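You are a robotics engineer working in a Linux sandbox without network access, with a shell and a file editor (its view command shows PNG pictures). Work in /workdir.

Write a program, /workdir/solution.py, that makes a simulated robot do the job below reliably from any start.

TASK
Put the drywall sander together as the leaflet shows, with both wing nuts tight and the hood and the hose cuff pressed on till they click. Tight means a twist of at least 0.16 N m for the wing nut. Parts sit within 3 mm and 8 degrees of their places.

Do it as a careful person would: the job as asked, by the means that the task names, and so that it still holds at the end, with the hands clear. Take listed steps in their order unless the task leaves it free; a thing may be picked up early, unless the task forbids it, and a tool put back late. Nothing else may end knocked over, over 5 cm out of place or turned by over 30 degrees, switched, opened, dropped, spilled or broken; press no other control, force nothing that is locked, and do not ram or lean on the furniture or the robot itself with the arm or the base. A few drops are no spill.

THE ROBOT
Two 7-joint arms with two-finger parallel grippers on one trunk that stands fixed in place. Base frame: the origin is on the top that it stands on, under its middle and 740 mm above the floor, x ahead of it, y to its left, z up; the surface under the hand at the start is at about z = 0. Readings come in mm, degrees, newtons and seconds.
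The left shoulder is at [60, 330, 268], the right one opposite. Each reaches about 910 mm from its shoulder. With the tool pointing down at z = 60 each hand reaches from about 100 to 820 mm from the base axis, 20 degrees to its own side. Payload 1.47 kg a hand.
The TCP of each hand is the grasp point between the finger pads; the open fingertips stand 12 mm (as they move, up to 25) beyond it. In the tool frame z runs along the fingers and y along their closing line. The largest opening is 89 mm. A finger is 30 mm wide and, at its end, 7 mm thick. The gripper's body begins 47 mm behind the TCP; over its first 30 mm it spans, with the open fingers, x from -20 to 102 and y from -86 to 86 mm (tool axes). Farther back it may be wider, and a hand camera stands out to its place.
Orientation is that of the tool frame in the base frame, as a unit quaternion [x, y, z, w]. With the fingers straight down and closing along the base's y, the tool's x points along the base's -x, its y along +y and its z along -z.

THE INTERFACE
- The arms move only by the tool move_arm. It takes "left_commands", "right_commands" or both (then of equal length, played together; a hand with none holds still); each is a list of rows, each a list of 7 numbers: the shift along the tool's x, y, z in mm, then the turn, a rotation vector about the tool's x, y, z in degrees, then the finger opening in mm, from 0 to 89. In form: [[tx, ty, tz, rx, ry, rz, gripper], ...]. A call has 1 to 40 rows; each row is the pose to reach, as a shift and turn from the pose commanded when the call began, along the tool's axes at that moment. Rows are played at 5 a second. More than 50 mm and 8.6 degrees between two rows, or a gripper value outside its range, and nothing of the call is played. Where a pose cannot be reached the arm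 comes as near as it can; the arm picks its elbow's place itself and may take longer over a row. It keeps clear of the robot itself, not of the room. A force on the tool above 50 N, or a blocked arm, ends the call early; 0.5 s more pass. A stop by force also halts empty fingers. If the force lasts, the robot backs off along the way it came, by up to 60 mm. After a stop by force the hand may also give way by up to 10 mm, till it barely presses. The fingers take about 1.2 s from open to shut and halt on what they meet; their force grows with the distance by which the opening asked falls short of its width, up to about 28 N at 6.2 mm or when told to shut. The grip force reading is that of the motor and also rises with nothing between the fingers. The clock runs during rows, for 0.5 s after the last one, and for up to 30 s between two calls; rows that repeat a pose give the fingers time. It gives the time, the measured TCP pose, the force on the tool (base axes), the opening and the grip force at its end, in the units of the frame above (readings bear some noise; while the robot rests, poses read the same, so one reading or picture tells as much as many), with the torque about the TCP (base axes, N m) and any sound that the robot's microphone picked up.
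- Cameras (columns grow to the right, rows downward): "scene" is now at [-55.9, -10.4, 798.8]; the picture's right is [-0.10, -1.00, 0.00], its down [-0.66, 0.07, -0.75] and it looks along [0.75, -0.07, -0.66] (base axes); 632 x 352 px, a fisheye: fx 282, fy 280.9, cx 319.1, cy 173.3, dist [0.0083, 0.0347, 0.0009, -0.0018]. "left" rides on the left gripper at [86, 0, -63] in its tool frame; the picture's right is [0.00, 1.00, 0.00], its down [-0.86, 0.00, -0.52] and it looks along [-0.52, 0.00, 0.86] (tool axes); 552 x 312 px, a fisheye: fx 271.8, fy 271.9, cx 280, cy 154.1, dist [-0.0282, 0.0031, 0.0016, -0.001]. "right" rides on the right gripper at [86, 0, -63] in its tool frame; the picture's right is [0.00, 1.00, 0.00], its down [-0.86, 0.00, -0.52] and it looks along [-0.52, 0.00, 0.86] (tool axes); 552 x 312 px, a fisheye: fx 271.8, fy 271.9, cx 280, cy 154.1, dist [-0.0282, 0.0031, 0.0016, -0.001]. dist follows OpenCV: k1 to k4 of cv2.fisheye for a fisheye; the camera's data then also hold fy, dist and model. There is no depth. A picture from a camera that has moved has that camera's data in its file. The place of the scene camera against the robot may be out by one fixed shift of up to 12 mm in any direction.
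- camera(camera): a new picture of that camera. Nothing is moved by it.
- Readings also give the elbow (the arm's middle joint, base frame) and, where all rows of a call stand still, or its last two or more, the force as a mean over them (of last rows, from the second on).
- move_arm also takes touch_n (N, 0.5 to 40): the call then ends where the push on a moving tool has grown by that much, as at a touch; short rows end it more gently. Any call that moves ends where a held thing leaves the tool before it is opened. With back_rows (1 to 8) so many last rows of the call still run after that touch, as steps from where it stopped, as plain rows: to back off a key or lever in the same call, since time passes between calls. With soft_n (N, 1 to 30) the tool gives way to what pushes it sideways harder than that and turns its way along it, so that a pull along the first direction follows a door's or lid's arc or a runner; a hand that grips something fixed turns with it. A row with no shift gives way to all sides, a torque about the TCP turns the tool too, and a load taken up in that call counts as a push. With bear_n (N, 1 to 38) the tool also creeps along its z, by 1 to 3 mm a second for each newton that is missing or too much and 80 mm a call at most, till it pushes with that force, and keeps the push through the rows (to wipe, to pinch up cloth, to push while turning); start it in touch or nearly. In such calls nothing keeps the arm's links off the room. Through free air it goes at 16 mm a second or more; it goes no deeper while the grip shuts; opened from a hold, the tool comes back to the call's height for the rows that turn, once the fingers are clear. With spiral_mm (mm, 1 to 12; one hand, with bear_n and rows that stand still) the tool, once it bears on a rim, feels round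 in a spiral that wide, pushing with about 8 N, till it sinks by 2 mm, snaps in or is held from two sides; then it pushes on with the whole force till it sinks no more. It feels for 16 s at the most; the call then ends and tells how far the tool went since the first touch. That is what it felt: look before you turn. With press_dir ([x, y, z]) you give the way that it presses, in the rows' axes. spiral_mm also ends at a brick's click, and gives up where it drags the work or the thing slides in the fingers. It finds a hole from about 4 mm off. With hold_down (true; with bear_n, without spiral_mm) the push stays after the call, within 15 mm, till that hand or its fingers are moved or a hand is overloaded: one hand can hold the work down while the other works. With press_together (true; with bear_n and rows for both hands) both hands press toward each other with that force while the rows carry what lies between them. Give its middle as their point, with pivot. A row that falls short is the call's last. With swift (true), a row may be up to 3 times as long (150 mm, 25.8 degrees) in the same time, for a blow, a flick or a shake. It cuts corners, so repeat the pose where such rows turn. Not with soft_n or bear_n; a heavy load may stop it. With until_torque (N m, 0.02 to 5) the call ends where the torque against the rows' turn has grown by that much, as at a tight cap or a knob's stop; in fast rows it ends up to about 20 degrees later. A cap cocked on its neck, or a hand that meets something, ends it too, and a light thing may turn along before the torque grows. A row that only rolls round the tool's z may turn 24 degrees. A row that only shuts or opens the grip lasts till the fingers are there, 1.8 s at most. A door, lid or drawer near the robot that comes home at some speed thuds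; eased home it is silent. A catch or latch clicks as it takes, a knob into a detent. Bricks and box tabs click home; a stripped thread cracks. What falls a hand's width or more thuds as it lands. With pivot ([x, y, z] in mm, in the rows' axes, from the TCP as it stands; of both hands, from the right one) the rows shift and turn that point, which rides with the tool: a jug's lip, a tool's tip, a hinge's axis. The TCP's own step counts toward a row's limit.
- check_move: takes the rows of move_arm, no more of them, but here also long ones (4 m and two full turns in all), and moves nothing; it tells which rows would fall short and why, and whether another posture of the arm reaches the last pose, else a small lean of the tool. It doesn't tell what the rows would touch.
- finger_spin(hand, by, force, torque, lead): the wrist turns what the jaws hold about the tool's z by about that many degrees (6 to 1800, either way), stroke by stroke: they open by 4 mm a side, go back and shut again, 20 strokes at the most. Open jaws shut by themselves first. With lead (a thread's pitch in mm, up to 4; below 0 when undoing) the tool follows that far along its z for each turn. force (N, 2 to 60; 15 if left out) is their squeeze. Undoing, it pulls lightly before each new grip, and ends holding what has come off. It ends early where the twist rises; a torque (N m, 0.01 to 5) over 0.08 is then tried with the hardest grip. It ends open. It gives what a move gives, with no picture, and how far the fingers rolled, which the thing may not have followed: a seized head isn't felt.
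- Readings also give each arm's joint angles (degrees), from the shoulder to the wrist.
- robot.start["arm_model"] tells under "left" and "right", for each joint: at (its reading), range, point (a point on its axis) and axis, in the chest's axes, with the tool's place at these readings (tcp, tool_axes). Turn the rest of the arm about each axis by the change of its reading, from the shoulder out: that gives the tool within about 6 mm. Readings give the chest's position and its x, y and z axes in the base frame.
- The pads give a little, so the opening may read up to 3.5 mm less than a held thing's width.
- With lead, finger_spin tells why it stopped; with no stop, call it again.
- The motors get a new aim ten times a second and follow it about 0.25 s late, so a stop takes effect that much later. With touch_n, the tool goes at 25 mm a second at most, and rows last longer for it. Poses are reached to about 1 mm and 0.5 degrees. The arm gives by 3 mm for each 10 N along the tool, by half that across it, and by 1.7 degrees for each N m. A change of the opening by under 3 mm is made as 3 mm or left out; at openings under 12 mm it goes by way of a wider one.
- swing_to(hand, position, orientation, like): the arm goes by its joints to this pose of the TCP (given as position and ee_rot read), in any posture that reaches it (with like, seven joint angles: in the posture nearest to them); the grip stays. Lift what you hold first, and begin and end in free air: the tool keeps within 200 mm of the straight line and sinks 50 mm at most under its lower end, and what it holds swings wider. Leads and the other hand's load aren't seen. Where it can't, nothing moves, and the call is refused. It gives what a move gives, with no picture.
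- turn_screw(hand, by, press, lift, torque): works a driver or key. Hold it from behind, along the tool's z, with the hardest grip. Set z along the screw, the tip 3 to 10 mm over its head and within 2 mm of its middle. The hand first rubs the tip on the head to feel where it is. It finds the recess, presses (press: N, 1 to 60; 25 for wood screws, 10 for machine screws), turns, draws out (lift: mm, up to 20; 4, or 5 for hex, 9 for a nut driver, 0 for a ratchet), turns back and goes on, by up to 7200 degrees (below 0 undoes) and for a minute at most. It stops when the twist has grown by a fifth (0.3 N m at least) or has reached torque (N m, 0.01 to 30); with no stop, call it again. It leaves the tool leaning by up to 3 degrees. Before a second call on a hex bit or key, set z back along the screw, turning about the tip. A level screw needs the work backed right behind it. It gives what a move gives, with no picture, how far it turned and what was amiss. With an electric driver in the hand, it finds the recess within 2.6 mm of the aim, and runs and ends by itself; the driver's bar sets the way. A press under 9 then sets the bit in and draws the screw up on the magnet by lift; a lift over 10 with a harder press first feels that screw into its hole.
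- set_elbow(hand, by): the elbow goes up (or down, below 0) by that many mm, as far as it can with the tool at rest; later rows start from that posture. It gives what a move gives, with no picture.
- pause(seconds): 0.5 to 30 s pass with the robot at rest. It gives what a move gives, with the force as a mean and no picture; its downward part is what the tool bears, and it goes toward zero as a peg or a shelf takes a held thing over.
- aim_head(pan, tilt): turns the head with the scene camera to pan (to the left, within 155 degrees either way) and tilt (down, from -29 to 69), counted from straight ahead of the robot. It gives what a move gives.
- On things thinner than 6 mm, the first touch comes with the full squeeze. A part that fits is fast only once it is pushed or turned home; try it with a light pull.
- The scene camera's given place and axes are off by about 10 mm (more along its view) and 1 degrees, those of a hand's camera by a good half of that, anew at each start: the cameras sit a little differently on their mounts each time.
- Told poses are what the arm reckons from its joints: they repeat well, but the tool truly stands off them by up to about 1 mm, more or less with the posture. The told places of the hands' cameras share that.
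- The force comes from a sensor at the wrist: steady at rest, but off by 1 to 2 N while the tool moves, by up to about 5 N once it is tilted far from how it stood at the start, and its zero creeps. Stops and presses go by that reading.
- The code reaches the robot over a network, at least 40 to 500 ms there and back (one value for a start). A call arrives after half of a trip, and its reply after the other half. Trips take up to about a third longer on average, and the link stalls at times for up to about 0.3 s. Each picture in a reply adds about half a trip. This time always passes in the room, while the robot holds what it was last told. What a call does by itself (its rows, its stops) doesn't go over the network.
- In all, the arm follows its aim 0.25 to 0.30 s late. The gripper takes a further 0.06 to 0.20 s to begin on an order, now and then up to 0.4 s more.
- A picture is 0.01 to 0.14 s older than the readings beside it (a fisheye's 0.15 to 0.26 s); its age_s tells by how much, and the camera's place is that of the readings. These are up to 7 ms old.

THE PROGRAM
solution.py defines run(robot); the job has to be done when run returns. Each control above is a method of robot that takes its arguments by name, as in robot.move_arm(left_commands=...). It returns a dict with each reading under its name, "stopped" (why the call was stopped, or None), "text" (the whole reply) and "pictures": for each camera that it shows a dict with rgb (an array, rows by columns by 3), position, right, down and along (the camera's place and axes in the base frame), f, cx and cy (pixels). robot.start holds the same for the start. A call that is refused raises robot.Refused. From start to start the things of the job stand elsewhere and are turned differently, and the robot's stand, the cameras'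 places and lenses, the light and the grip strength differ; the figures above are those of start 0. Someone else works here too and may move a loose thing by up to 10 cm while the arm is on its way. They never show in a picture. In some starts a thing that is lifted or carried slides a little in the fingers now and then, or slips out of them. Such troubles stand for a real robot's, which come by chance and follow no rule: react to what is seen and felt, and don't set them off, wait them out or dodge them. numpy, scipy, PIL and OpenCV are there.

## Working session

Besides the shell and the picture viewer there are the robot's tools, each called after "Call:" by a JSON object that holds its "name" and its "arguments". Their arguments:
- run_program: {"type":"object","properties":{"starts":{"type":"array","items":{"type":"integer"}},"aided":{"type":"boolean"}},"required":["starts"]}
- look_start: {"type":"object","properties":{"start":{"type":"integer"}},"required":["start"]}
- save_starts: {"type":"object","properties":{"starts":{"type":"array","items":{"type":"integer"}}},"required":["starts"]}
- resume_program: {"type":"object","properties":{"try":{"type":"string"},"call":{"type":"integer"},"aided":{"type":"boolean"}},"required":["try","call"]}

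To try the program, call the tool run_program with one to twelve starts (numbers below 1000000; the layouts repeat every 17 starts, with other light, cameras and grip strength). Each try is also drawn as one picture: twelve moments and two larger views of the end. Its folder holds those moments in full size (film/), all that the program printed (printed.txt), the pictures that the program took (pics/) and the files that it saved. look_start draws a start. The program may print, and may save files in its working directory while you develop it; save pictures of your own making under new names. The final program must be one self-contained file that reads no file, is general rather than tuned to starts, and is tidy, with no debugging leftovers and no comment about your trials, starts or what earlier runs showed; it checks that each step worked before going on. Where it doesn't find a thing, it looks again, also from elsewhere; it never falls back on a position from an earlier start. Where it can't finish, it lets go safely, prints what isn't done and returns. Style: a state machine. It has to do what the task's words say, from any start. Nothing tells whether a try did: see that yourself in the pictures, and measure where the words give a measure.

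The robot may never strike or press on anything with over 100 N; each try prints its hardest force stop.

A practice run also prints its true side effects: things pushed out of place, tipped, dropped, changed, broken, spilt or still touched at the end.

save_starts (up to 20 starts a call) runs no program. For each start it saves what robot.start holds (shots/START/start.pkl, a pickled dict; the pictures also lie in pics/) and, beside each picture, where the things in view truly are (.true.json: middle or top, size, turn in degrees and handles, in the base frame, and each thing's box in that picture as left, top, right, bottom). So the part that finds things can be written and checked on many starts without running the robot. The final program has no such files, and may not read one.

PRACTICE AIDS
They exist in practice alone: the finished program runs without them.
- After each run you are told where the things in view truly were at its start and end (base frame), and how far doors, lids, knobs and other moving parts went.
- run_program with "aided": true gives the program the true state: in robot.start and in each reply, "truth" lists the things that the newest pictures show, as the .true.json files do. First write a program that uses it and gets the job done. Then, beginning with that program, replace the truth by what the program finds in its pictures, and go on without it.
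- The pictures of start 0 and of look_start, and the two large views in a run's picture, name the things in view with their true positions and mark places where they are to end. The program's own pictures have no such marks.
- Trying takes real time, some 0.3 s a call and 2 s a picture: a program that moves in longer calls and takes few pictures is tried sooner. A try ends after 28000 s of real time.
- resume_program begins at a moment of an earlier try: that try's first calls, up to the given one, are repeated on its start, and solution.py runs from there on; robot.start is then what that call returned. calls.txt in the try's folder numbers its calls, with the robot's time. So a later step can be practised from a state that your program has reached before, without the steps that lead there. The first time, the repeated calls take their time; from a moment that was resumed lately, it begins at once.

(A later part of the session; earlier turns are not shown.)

```bash
cd /workdir; cat src/10_geometry.py src/20_parts.py
```

```text
"""Assembles the drywall sander as its leaflet shows.

Order of work: clamp bars, wing nuts, dust grid, hood, suction ring, hose cuff.
Parts are found by fitting their outlines to the hand cameras' pictures, stood
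upright where they lie on their side, and fitted by feel. Lengths are in mm,
angles in degrees, and a pose is a 4 x 4 matrix in the base frame.
"""
import itertools

import cv2
import numpy as np
from scipy.optimize import least_squares
from scipy.spatial.transform import Rotation

UP = np.array([0.0, 0.0, 1.0])


class Setback(Exception):
    """A step did not work out; the state machine looks again and retries."""


# ---------------------------------------------------------------- geometry

def pose(turn=None, at=(0, 0, 0)):
    out = np.eye(4)
    if turn is not None:
        out[:3, :3] = turn
    out[:3, 3] = at
    return out


def shift(x=0.0, y=0.0, z=0.0):
    return pose(None, (x, y, z))


def spin(x=0.0, y=0.0, z=0.0):
    return pose(Rotation.from_rotvec([x, y, z], degrees=True).as_matrix())


def inverse(T):
    return pose(T[:3, :3].T, -T[:3, :3].T @ T[:3, 3])


def apply(T, points):
    """Points given in a pose's frame (or in each of many), in the base frame."""
    points = np.asarray(points, float)
    if T.ndim == 2:
        return points @ T[:3, :3].T + T[:3, 3]
    return points @ np.swapaxes(T[..., :3, :3], -1, -2) + T[..., None, :3, 3]


def turn_vector(T):
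    return Rotation.from_matrix(T[..., :3, :3]).as_rotvec(degrees=True)


def gap(A, B):
    """Distance and angle between two poses."""
    step = inverse(A) @ B
    return np.linalg.norm(step[:3, 3]), np.linalg.norm(turn_vector(step))


def angle_between(a, b):
    cosine = np.dot(a, b) / np.linalg.norm(a) / np.linalg.norm(b)
    return np.degrees(np.arccos(np.clip(cosine, -1, 1)))


def heading(vector):
    return np.degrees(np.arctan2(vector[1], vector[0]))


def wrap(angle, period=360.0):
    return (angle + period / 2) % period - period / 2


def lean_of(axis):
    """The turn vector that takes the vertical to this axis."""
    across = np.cross(UP, axis)
    size = np.linalg.norm(across)
    return across / size * angle_between(UP, axis) if size > 1e-9 else np.zeros(3)


def about(point, turn):
    return shift(*point) @ turn @ shift(*-np.asarray(point, float))


FINGERS_DOWN = spin(y=180)


def tool_pose(at, yaw, pitch=0.0):
    """Fingers down, the camera looking towards yaw; a pitch below 0 lifts the camera."""
    return shift(*at) @ spin(z=yaw) @ spin(y=-pitch) @ FINGERS_DOWN


def tool_angles(T):
    """A tool's orientation as its lean off the vertical and the yaw that is left."""
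    lean = lean_of(-T[:3, 2])
    return lean, heading(-(spin(*-lean) @ T)[:3, 0])


def tool_line(A, B, extra_yaw=0.0, step=40.0, turn=8.0):
    """Evenly spaced tool poses from A (left out) to B."""
    (lean_a, yaw_a), (lean_b, yaw_b) = tool_angles(A), tool_angles(B)
    yaw = wrap(yaw_b - yaw_a) + extra_yaw
    sweep = np.hypot(yaw, np.linalg.norm(lean_b - lean_a))
    count = int(np.ceil(max(np.linalg.norm(B[:3, 3] - A[:3, 3]) / step, sweep / turn, 1)))
    while True:
        part = np.linspace(0, 1, count + 1)[:, None]
        turns = (Rotation.from_rotvec(lean_a + part * (lean_b - lean_a), degrees=True)
                 * Rotation.from_rotvec((yaw_a + part * yaw) * UP, degrees=True))
        if np.degrees((turns[:-1].inv() * turns[1:]).magnitude().max()) <= turn + 0.01:
            break
        count += 1
    line = np.tile(np.eye(4), (count + 1, 1, 1))
    line[:, :3, :3] = turns.as_matrix() @ FINGERS_DOWN[:3, :3]
    line[:, :3, 3] = A[:3, 3] + part * (B[:3, 3] - A[:3, 3])
    return list(line[1:])


def polyline(start, corners):
    return [T for A, B in zip([start, *corners], corners) for T in tool_line(A, B)]


class Solid:
    """A convex piece: its corners, and the box or cylinder round them."""

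    def __init__(self, corners, colour="grey", rounded=False):
        self.corners = np.array(corners, float)
        self.colour = colour
        low, high = self.corners.min(0), self.corners.max(0)
        self.middle, self.half = (low + high) / 2, (high - low) / 2
        self.rounded = rounded

    def distance(self, points):
        offset = np.abs(points - self.middle)
        if self.rounded:
            radial = np.hypot(offset[..., 0], offset[..., 1]) - self.half[0]
            beyond = np.stack([radial, offset[..., 2] - self.half[2]], -1)
        else:
            beyond = offset - self.half
        return np.linalg.norm(np.maximum(beyond, 0), axis=-1) + np.minimum(beyond.max(-1), 0)


def box(x, y, z, colour="grey"):
    return Solid(list(itertools.product(x, y, z)), colour)


def drum(profile, colour="grey", x=0.0, y=0.0):
    """A round piece from (height, radius) pairs."""
    angles = np.linspace(0, 2 * np.pi, 24, endpoint=False)
    corners = [(x + r * np.cos(a), y + r * np.sin(a), z) for z, r in profile for a in angles]
    return Solid(corners, colour, rounded=True)


def both(size):
    return (-size, size)


# ---------------------------------------------------------------- the parts

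PLATE_TOP = 14.0
STUD_X, STUD_TOP = 120.0, 34.0
PLATE_HOLES = np.array([(x, y, PLATE_TOP) for x in range(-60, 61, 30) for y in both(12)], float)
HALF_TURN, FULL_TURN = range(0, 180, 10), range(0, 360, 12)
BOARD_HALF, BOARD_FLOOR, BOARD_RIM = (125.0, 120.0), 6.0, 12.0


class Shape:
    """A rigid thing as convex solids; upright, its origin lies in the middle of its foot."""

    def __init__(self, name, solids, mask=None, rests=()):
        self.name, self.solids, self.mask, self.rests = name, solids, mask, rests
        self.corners = np.vstack([solid.corners for solid in solids])
        self.middle = (self.corners.min(0) + self.corners.max(0)) / 2
        self.half = self.corners.max(0) - self.middle
        self.radius = np.linalg.norm(self.corners - self.middle, axis=1).max()
        spread = [solid.middle + solid.half * np.array(cell) * ((0.8, 0.8, 1) if solid.rounded else 1)
                  for solid in solids for cell in itertools.product((-1, 0, 1), repeat=3)]
        self.balls = np.c_[np.array(spread), np.ones(len(spread))]

    def distance(self, points):
        return np.min([solid.distance(points) for solid in self.solids], 0)

    def resting(self, turn, at, ground):
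        """The pose in which the shape, turned so, lies on the ground with its middle over a point."""
        middle = apply(turn, self.middle)
        return shift(at[0] - middle[0], at[1] - middle[1], ground - apply(turn, self.corners)[:, 2].min()) @ turn


def wing(side):
    outline = ((6, 2.5), (16.5, 8.5), (19, 16), (17, 21), (11.5, 21), (6, 12))
    return Solid([(x, side * y, z) for x in both(1.5) for y, z in outline])


PLATE = Shape("plate", [box(both(140), both(45), (0, PLATE_TOP)),
                        box(both(82), both(28), (PLATE_TOP, 22))]
              + [drum(((PLATE_TOP, 3), (STUD_TOP, 3)), x=x) for x in both(STUD_X)],
              "untanned", [(spin(), HALF_TURN)])
BAR = Shape("clamp bar", [box(both(13), both(43), (0, 10), "blue")], "blue",
            [(spin(), HALF_TURN), (spin(y=90), HALF_TURN)])
NUT = Shape("wing nut", [drum(((0, 7.5), (12, 7))), wing(1), wing(-1)], "grey",
            [(spin(), HALF_TURN)] + [(spin(y=90) @ spin(z=roll), FULL_TURN) for roll in (-19, 0, 19)])
GRID = Shape("dust grid", [box(both(77), both(23), (0, 6)), box(both(24), both(3.5), (6, 21))], "grey",
             [(spin(), HALF_TURN)])
HOOD = Shape("hood", [box(both(85), both(31), (0, 26), "blue"),
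                      drum(((26, 16), (72, 16)), "blue", x=60),
                      box((-78, -62), both(9), (26, 60), "blue"),
                      box((8, 24), both(9), (26, 60), "blue"),
                      box((-80, 28), both(14), (60, 80), "black")], "hood",
             [(spin(x=roll), FULL_TURN) for roll in (0, 108, -108)])
RING = Shape("suction ring", [drum(((0, 21.5), (18, 21.5)), "red")], "red",
             [(spin(), [0]), (spin(y=90), HALF_TURN)])
CUFF = Shape("hose cuff", [drum(((0, 20), (26, 20)), "black"), drum(((26, 17.5), (60, 17.5)), "black")], "black",
             [(spin(), [0]), (spin(y=180), [0]), (spin(y=94), FULL_TURN)])
BOARD = Shape("board", [box(both(BOARD_HALF[0]), both(BOARD_HALF[1]), (0, BOARD_FLOOR))])
RIM = Shape("rim", [box(s * (BOARD_HALF[0] - np.array([0, 5])), both(BOARD_HALF[1]), (0, BOARD_RIM)) for s in both(1)]
            + [box(both(BOARD_HALF[0]), s * (BOARD_HALF[1] - np.array([0, 5])), (0, BOARD_RIM)) for s in both(1)])
LEAFLET_LEAN = 27.0
LEAFLET = Shape("leaflet", [box((0, 140), both(212), (-70, 300))])
ARM_BASE = Shape("arm base", [drum(((0, 64), (14, 64))), drum(((0, 48), (200, 48)))])
COLUMN = Shape("column", [drum(((0, 60), (150, 60))), drum(((150, 45), (900, 45)), x=-15)])


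class Thing:
    def __init__(self, shape, place):
        self.shape, self.place = shape, place

    @property
    def middle(self):
        return apply(self.place, self.shape.middle)

    def distance(self, balls):
        """Least distance of each set of balls from this thing, up to 40."""
        centres, radii = apply(inverse(self.place), balls[..., :3].reshape(-1, 3)), balls[..., 3].ravel()
        near = (np.abs(centres - self.shape.middle) - self.shape.half).max(1) - radii < 40
        distance = np.full(len(radii), 40.0)
        distance[near] = self.shape.distance(centres[near]) - radii[near]
        return distance.reshape(balls.shape[:-1]).min(-1)


class Room:
    """What stands on the table, for keeping clear of it."""

    def __init__(self, shoulders):
        self.things = [Thing(COLUMN, shift())] + [Thing(ARM_BASE, shift(*at[:2])) for at in shoulders]

    def all(self, shape):
        return [thing for thing in self.things if thing.shape is shape]

    def ground(self, points):
        """Height of the table or board under points."""
        points = np.asarray(points, float)
        height = np.zeros(points.shape[:-1])
        for board in self.all(BOARD):
            inside = np.all(np.abs(apply(inverse(board.place), points)[..., :2]) < BOARD_HALF, -1)
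            height = np.where(inside, BOARD_FLOOR, height)
        return height

    def headroom(self, balls):
        """Least height of each set of balls (sets x balls x 4) over the table and the boards."""
        return (balls[..., 2] - balls[..., 3] - self.ground(balls[..., :3])).min(-1)

    def elbowroom(self, balls, without=()):
        """Least distance of each set of balls from the things, up to 40."""
        least = np.full(len(balls), 40.0)
        for thing in self.things:
            if thing.place is not None and thing.shape is not BOARD and thing not in without:
                least = np.minimum(least, thing.distance(balls))
        return least

    def clearance(self, balls, without=()):
        return np.minimum(self.headroom(balls), self.elbowroom(balls, without))
```

```bash
cd /workdir; cat src/30_arms.py
```

```text
# ---------------------------------------------------------------- the arms

PAD_HALF_WIDTH = 15.0
WIDE_OPEN = 89.0
HOVER = 45.0
PARKED = np.array([-65.0, -10, 0, 115, 0, 75, 0])
CAMERA_ON_TOOL = pose(np.array([[0, 1, 0], [-0.857, 0, -0.515], [-0.515, 0, 0.857]]).T, (86, 0, -63))


def tip_length(opening):
    """How far the fingertips stand beyond the TCP; their links swing on an arc."""
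    return np.sqrt(55.0 ** 2 - (35.5 - (WIDE_OPEN - opening) / 2) ** 2) - 30.0


def finger_solids(opening):
    tip, inner = tip_length(opening), opening / 2
    solids = []
    for side in (-1, 1):
        solids.append(box(both(PAD_HALF_WIDTH), side * np.array([inner, inner + 7]), (tip - 38, tip)))
        solids.append(box(both(10), side * np.array([inner + 7, inner + 14]), (tip - 55, tip - 11)))
        solids.append(box(both(13), side * np.array([inner + 2, inner + 24]), (tip - 70, tip - 38)))
    return solids


def finger_balls(opening):
    """The fingers as balls (x, y, z, radius) in the tool frame."""
    tip, inner = tip_length(opening), opening / 2
    balls = []
    for side in (-1, 1):
        pad = itertools.product(np.linspace(-14, 14, 8), (1, 6), (1, 5, 10, 18, 27, 36))
        balls += [(x, side * (inner + y), tip - z, 1) for x, y, z in pad]
        back = itertools.product((-6, 0, 6), (15, 24, 33, 42))
        balls += [(x, side * (inner + 10), tip - z, 4.5) for x, z in back]
        balls += [(0, side * (inner + y), tip - z, 14) for y, z in ((10, 48), (22, 58))]
        balls += [(0, side * (56 + inner / 3), -z, 14) for z in (48, 66)]
    return np.array(balls, float)


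def finger_ends(opening):
    """The corners of the fingertips, as balls of no size."""
    across = [side * (opening / 2 + out) for side in both(1) for out in (0, 7)]
    return np.array(list(itertools.product(both(PAD_HALF_WIDTH), across, [tip_length(opening)], [0])))


HAND_BALLS = np.array(
    [(0, y, -z, r) for y in (-32, 0, 32) for z, r in ((68, 24), (92, 28))]
    + [(0, y, -z, 35) for y in both(15) for z in (115, 140)]
    + [(0, 0, -z, 41) for z in (170, 200, 230, 255)]
    + [(86, y, -z, 19) for y in both(8) for z in (66, 80)]
    + [(62, 0, -92, 12), (42, 0, -104, 12)]
    + [(-38, y, -z, 22) for y in both(12) for z in (96, 112)], float)


POSTURE_SEEDS = ([(swivel, 0, 60) for swivel in (0, 50, -50, 100, -100)] + [(0, twist, 60) for twist in both(80)]
                 + [(swivel, twist, -50) for swivel in both(60) for twist in both(110)])


class Chain:
    """Kinematics of one arm, for many postures at once."""

    def __init__(self, model, chest):
        self.rest = np.array(model["at"], float)
        self.low, self.high = np.array(model["range"], float).T
        self.points = apply(chest, model["point"])
        axes = np.array(model["axis"]) @ chest[:3, :3].T
        self.axes = axes / np.linalg.norm(axes, axis=1, keepdims=True)
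        self.cross = np.array([np.cross(np.eye(3), axis) for axis in self.axes])
        turn = Rotation.from_matrix(np.array(model["tool_axes"]).T).as_matrix()
        self.tool = chest @ pose(turn, model["tcp"])
        self.shoulder = self.points[0]

    def forward(self, joints):
        """Tool poses, and a point on each joint's axis with its direction."""
        angles = np.radians(joints - self.rest)[..., None, None]
        turns = np.eye(3) + np.sin(angles) * self.cross + (1 - np.cos(angles)) * (self.cross @ self.cross)
        steps = np.tile(np.eye(4), (len(joints), 7, 1, 1))
        steps[..., :3, :3] = turns
        steps[..., :3, 3] = self.points - (turns @ self.points[..., None])[..., 0]
        for i in range(1, 7):
            steps[:, i] = steps[:, i - 1] @ steps[:, i]
        points = (steps[..., :3, :3] @ self.points[..., None])[..., 0] + steps[..., :3, 3]
        axes = (steps[..., :3, :3] @ self.axes[..., None])[..., 0]
        return steps[:, 6] @ self.tool, points, axes

    def jacobian(self, tool, points, axes):
        lever = (tool[:, None, :3, 3] - points) / 1000
        return np.concatenate([np.cross(axes, lever), axes], -1).transpose(0, 2, 1)

    def step(self, joints, goals, damping=1e-6):
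        """The least change of the joints towards the goals, as the arm itself makes it."""
        tool, points, axes = self.forward(joints)
        turn = Rotation.from_matrix(goals[..., :3, :3] @ tool[:, :3, :3].transpose(0, 2, 1))
        error = np.hstack([(goals[..., :3, 3] - tool[:, :3, 3]) / 1000, turn.as_rotvec()])
        J = self.jacobian(tool, points, axes)
        weights = np.linalg.solve(J @ J.transpose(0, 2, 1) + damping * np.eye(6), error[..., None])
        change = np.degrees(J.transpose(0, 2, 1) @ weights)[..., 0]
        change *= 25 / np.maximum(np.abs(change).max(1, keepdims=True), 25)
        return joints + change, np.linalg.norm(error, axis=1)

    def follow(self, joints, path):
        """Postures along a tool path (steps x starts x 7), NaN from where it is lost."""
        postures, lost = [], np.zeros(len(joints), bool)
        for goal in path:
            before = joints
            for _ in range(4):
                joints, error = self.step(joints, goal)
            lost |= (error > 1e-3) | (np.abs(joints - before).max(1) > 24)
            postures.append(np.where(lost[:, None], np.nan, joints))
        return np.array(postures)

    def solve(self, goals):
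        """Several postures for each tool pose (goals x tries x 7), NaN where none was found."""
        signs = np.sign(self.forward(np.array([[0, 0, 0, 180.0, 0, 0, 0]]))[2][0, :, 2])
        seeds = []
        for goal in goals:
            bearing = heading(goal[:3, 3] - 240 * goal[:3, 2] - self.shoulder)
            seeds += [[signs[0] * (bearing - swivel), -10, signs[2] * swivel, 130, twist, wrist, 0]
                      for swivel, twist, wrist in POSTURE_SEEDS]
        joints = np.array(seeds, float)
        goals = np.repeat(goals, len(joints) // len(goals), 0)
        left = self.forward(joints)[0][:, :3, :3].transpose(0, 2, 1) @ goals[:, :3, :3]
        roll = np.arctan2(left[:, 1, 0] - left[:, 0, 1], left[:, 0, 0] + left[:, 1, 1])
        joints[:, 6] = np.degrees(roll) * np.sign(self.axes[6] @ self.tool[:3, 2])
        for damping in np.geomspace(1e-2, 1e-5, 24):
            joints, error = self.step(joints, goals, damping)
            joints[:, 6] = wrap(joints[:, 6])
            joints[:, :6] = np.clip(joints[:, :6], self.low[:6] + 9, self.high[:6] - 9)
        joints[error > 1e-3] = np.nan
        return joints.reshape(-1, len(POSTURE_SEEDS), 7)

    def balls(self, points, axes):
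        """Upper arm and forearm as balls (postures x balls x 4)."""
        shoulder, top, elbow, wrist = points[:, 1], points[:, 2], points[:, 3], points[:, 4]
        bend = wrist + axes[:, 4] * np.sum((elbow - wrist) * axes[:, 4], -1, keepdims=True)
        beside = -np.sign(self.shoulder[1]) * axes
        balls = [(shoulder + t * (top - shoulder) + out * beside[:, 1], r)
                 for t, out, r in ((0, 20, 80), (0.3, 25, 72), (0.6, 0, 55), (0.85, 0, 55))]
        balls += [(elbow + out * beside[:, 3], 58) for out in both(35)]
        balls += [(bend + t * (wrist - bend) + out * beside[:, 3], r)
                  for t, out, r in ((0.15, -25, 64), (0.35, 0, 50), (0.55, 0, 48))]
        balls += [(bend + t * (wrist - bend) + out * beside[:, 5], r)
                  for t, out, r in ((0.76, -25, 54), (1, -35, 50), (1, 30, 50))]
        return np.stack([np.c_[centre, np.full(len(centre), r)] for centre, r in balls], 1)


def ball_gap(a, b):
    """Least distance between two sets of balls, for each posture."""
    apart = np.linalg.norm(a[:, :, None, :3] - b[:, None, :, :3], axis=-1)
    return (apart - a[:, :, None, 3] - b[:, None, :, 3]).min((1, 2))


def placed_balls(poses, balls):
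    centres = apply(np.asarray(poses), balls[:, :3])
    return np.concatenate([centres, np.broadcast_to(balls[:, 3:], centres.shape[:-1] + (1,))], -1)


class Arm:
    """One arm: its readings, its moves, and the planning of its ways."""

    def __init__(self, cell, name):
        self.cell, self.name = cell, name
        start = cell.reading
        chest = pose(np.array(start["chest axes"]).T, start["chest position"])
        self.chain = Chain(start["arm_model"][name], chest)
        self.commanded = self.tool
        self.opening = WIDE_OPEN if self.width > WIDE_OPEN - 2 else self.width
        self.mount = np.eye(4)
        self.calibrated = False
        self.load = None
        self.side = np.sign(self.chain.shoulder[1])

    def read(self, key):
        return np.array(self.cell.reading[f"{self.name}_{key}"], float)

    @property
    def tool(self):
        return pose(Rotation.from_quat(self.read("ee_rot")).as_matrix(), self.read("position"))

    @property
    def width(self):
        return float(self.read("grip_width"))

    @property
    def joints(self):
        return self.read("joint angles")

    @property
    def other(self):
        return next(arm for arm in self.cell.arms if arm is not self)

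    def play(self, path, **options):
        """Plays tool poses as rows, in as few calls as will do; tells why it stopped, if it did."""
        path = list(path)
        while path:
            back, rows = inverse(self.commanded), []
            for goal in path[:40]:
                turn = turn_vector(back @ goal)
                if rows and np.linalg.norm(turn) > 170:
                    break
                rows.append([*map(float, (back @ goal)[:3, 3]), *map(float, turn), float(self.opening)])
            reply = self.cell.call("move_arm", **{f"{self.name}_commands": rows}, **options)
            goal, path = path[len(rows) - 1], path[len(rows):]
            distance, angle = gap(goal, self.tool)
            if reply["stopped"] or distance > 2.5 or angle > 1.5 or "bear_n" in options:
                self.commanded = self.tool
            else:
                drift = inverse(goal) @ self.tool
                self.commanded = goal @ shift(*0.3 * drift[:3, 3]) @ spin(*0.3 * turn_vector(drift))
            if reply["stopped"]:
                return reply["stopped"]
        return None

    def move(self, goal, step=40.0, rest=0, **options):
        return self.play(tool_line(self.commanded, goal, step=step) + [goal] * rest, **options)

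    def grip(self, opening):
        self.opening = float(np.clip(opening, 0, WIDE_OPEN))
        self.play([self.commanded])
        return self.width

    def body(self, joints):
        """The whole arm as balls."""
        tool, points, axes = self.chain.forward(joints[None])
        fingers = np.array([(0, y, -10, 36) for y in both(28)], float)
        hand = placed_balls(tool, np.vstack([HAND_BALLS, fingers]))
        return np.concatenate([self.chain.balls(points, axes), hand], 1)

    def ease(self, postures, shared=True, agile=True):
        """How much room each posture has, to limits, to the robot and to the room; above 0 will do.

        shared: the other arm counts where it stands, not where it parks.
        """
        shape = postures.shape[:-1]
        postures = postures.reshape(-1, 7)
        ease = np.full(len(postures), -1e3)
        found = ~np.isnan(postures[:, 0])
        if found.any():
            joints = postures[found]
            tool, points, axes = self.chain.forward(joints)
            links, hand = self.chain.balls(points, axes), placed_balls(tool, HAND_BALLS)
            outer = np.concatenate([links[:, -3:], hand], 1)
            margins = [np.minimum(joints - self.chain.low, self.chain.high - joints).min(1) - 4,
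                       ball_gap(outer, links[:, :4]) - 5,
                       self.cell.room.clearance(links[:, 2:]) - 12]
            if agile:
                agility = np.linalg.svd(self.chain.jacobian(tool, points, axes), compute_uv=False)[:, -1]
                margins.append((agility - 0.035) * 500)
            neighbour = self.other.body(self.other.joints if shared else PARKED)
            margins.append(ball_gap(np.concatenate([links, hand], 1), neighbour) - 15)
            ease[found] = np.min(margins, 0)
        return ease.reshape(shape)

    def comfort(self, postures, shared=True):
        """Above 0 for a posture that will do: 1 where it is roomy and plain, less where cramped or twisted."""
        ease = self.ease(postures, shared)
        twist = np.nan_to_num(np.abs(postures[..., [2, 4]]).sum(-1))
        return np.clip(ease / 25, 0, 1) / (1 + (twist / 150) ** 2)

    def reaches(self, goals, shared=False):
        """The comfort of the best posture for each tool pose."""
        return self.comfort(self.chain.solve(np.array(goals)), shared).max(1) if len(goals) else np.zeros(0)

    def room_for_hand(self, tools, opening=None):
        """Clearance of the hand and what it holds at each of these poses."""
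        balls = [HAND_BALLS, finger_balls(self.opening if opening is None else opening)[::3]]
        if self.load:
            balls.append(placed_balls(self.load.in_hand, self.load.part.shape.balls))
        return self.cell.room.clearance(placed_balls(tools, np.vstack(balls)))

    def routes(self, goal):
        """Tool paths to the goal, the shorter ones first."""
        start = self.commanded
        for height, extra in itertools.product((0, 150, 230), (0, -360, 360)):
            rise, fall = (shift(z=max(height - T[2, 3], 0)) @ T for T in (start, goal))
            across = tool_line(rise, fall, extra)
            if len(across) <= 40:
                yield ((tool_line(start, rise) if height > start[2, 3] else []) + across
                       + (tool_line(fall, goal) if height > goal[2, 3] else []))

    def postures(self, goal, then=(), shared=True):
        """Postures at a pose from which the poses `then` can follow, with their comfort, the best first."""
        postures = self.chain.solve(goal[None])[0]
        postures = postures[self.ease(postures, shared) > 0]
        if not len(postures):
            return []
        comfort = self.comfort(self.chain.follow(postures, [goal] + polyline(goal, then)), shared).min(0)
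        return [(postures[i], comfort[i]) for i in np.argsort(-comfort) if comfort[i] > 0]

    def can_descend(self, goal):
        postures = self.postures(shift(z=HOVER) @ goal, [goal], shared=False)
        return bool(postures) and postures[0][1] > 0.08

    def allowance(self, ends):
        """The room for the hand and the ease to ask of a way, which cannot be more than its ends have."""
        return min(20.0, self.room_for_hand(ends).min() - 3), min(0.0, self.ease(self.joints[None])[0] - 3)

    def travel(self, goal, then=(), rest=0):
        """Goes to a pose in free air, in a posture from which the poses `then` can follow."""
        onward = polyline(goal, then)
        postures = self.postures(goal, then)
        needed, slack = self.allowance([self.commanded, goal])
        refusals = 0
        for path in self.routes(goal):
            if refusals < 2 and self.room_for_hand(path).min() > needed:
                along = self.chain.follow(self.joints[None], path + onward)[:, 0]
                comfort = self.comfort(along[len(path) - 1:]).min()
                if self.ease(along).min() > slack and comfort > (0.5 * postures[0][1] if postures else 0):
                    if self.allows(path + onward):
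                        return self.finish(path, rest)
                    refusals += 1
        for posture, _ in postures[:4]:
            corners = self.joint_path(posture, needed, slack)
            if corners is not None and self.swing(corners, goal) and self.allows([goal] + onward):
                return self.finish([goal], rest)
        raise Setback(f"no clear way for the {self.name} arm")

    def finish(self, path, rest):
        stopped = self.play(path + path[-1:] * rest)
        if stopped or gap(self.tool, path[-1])[0] > 6:
            raise Setback(f"the {self.name} arm did not arrive: {stopped or 'it fell short'}")

    def allows(self, path):
        """Asks the robot whether the arm can follow this path from where it stands."""
        back = inverse(self.commanded)
        picks = np.unique(np.linspace(0, len(path) - 1, 40).round().astype(int))
        steps = [back @ path[i] for i in picks]
        rows = [[*map(float, T[:3, 3]), *map(float, turn_vector(T)), float(self.opening)] for T in steps]
        reply = self.cell.robot.check_move(**{f"{self.name}_commands": rows})
        return "fall short" not in reply["text"]

    def joint_path(self, end, needed, slack):
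        """Corners of a clear path in joint space, found by trying ever wider detours."""
        start = self.joints
        parts = np.linspace(0, 1, 14)[1:, None]
        for spread in (0, 8, 15, 25, 35, 45, 60, 60, 80):
            count = 40 if spread else 1
            noise = spread * self.cell.dice.normal(size=(count, 3, 7))
            noise[..., 1] -= spread
            ways = np.tile(np.linspace(start, end, 4), (count, 1, 1))
            ways[:, 1:3] += 0.7 * noise[:, :1] + 0.5 * noise[:, 1:] + 0.2 * np.array([1, -1])[:, None] * (start - end)
            ways = np.clip(ways, np.minimum(self.chain.low + 8, start), np.maximum(self.chain.high - 8, start))
            postures = (ways[:, :-1, None] + parts * np.diff(ways, axis=1)[:, :, None]).reshape(count, -1, 7)
            clear = self.ease(postures, agile=False).min(1) > slack
            for way in sorted(ways[clear], key=lambda way: np.abs(np.diff(way, axis=0)).sum())[:8]:
                fine = np.vstack([np.linspace(a, b, 30) for a, b in zip(way, way[1:])])
                tools = self.chain.forward(fine)[0]
                away = np.linalg.norm(tools[:, None, :3, 3] - tools[[0, -1], :3, 3], axis=-1).min(1)
                if np.all(self.room_for_hand(tools) > np.minimum(needed + 0.3 * away, 35)):
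                    return way if spread else way[[0, -1]]
        return None

    def swing(self, corners, goal):
        """Follows a path in joint space, in hops short enough for the robot to take them straight."""
        for start, end in zip(corners, corners[1:]):
            postures = np.linspace(start, end, 25)
            tools, done = self.chain.forward(postures)[0], 0
            while done < 24:
                for reach in range(24, done, -1):
                    points = tools[done:reach + 1, :3, 3]
                    astray = np.linalg.norm(points - np.linspace(points[0], points[-1], len(points)), axis=1).max()
                    if astray < 140 and points[:, 2].min() > points[[0, -1], 2].min() - 30:
                        break
                last = reach == 24 and np.array_equal(end, corners[-1])
                if not self.swing_to(goal if last else tools[reach], postures[reach]):
                    return False
                done = reach
        return True

    def swing_to(self, goal, joints):
        try:
            reply = self.cell.call(
                "swing_to", hand=self.name, position=goal[:3, 3].tolist(), like=joints.tolist(),
                orientation=Rotation.from_matrix(goal[:3, :3]).as_quat().tolist())
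        except self.cell.robot.Refused as refusal:
            self.cell.note(refusal)
            return False
        self.commanded = self.tool
        if reply["stopped"]:
            raise Setback(f"the {self.name} arm was stopped: {reply['stopped']}")
        if np.abs(self.joints - joints).max() >= 12: print('   swing off', self.joints - joints)
        return np.abs(self.joints - joints).max() < 12

    def travel_to_any(self, goals, rest=0):
        """Goes to the first of these poses that can be reached, and returns it."""
        goals = [T for T, room in zip(goals, self.room_for_hand(goals)) if room > 12]
        tries = 0
        for goal, comfort in zip(goals, self.reaches(goals, shared=True)):
            if comfort > 0.15 and tries < 4:
                try:
                    self.travel(goal, rest=rest)
                    return goal
                except Setback as setback:
                    if self.load and not self.load.held():
                        raise
                    self.cell.note(setback)
                    tries += 1
        raise Setback(f"the {self.name} arm reaches none of the poses asked")

    def park(self):
        """Turns the arm away to its own side."""
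        posture = np.r_[PARKED[:6], np.clip(self.joints[6], -160, 160)]
        if np.abs(self.joints - posture).max() > 12:
            corners = self.joint_path(posture, *self.allowance([self.commanded]))
            if corners is None or not self.swing(corners, self.chain.forward(posture[None])[0][0]):
                raise Setback(f"the {self.name} arm finds no way aside")
```

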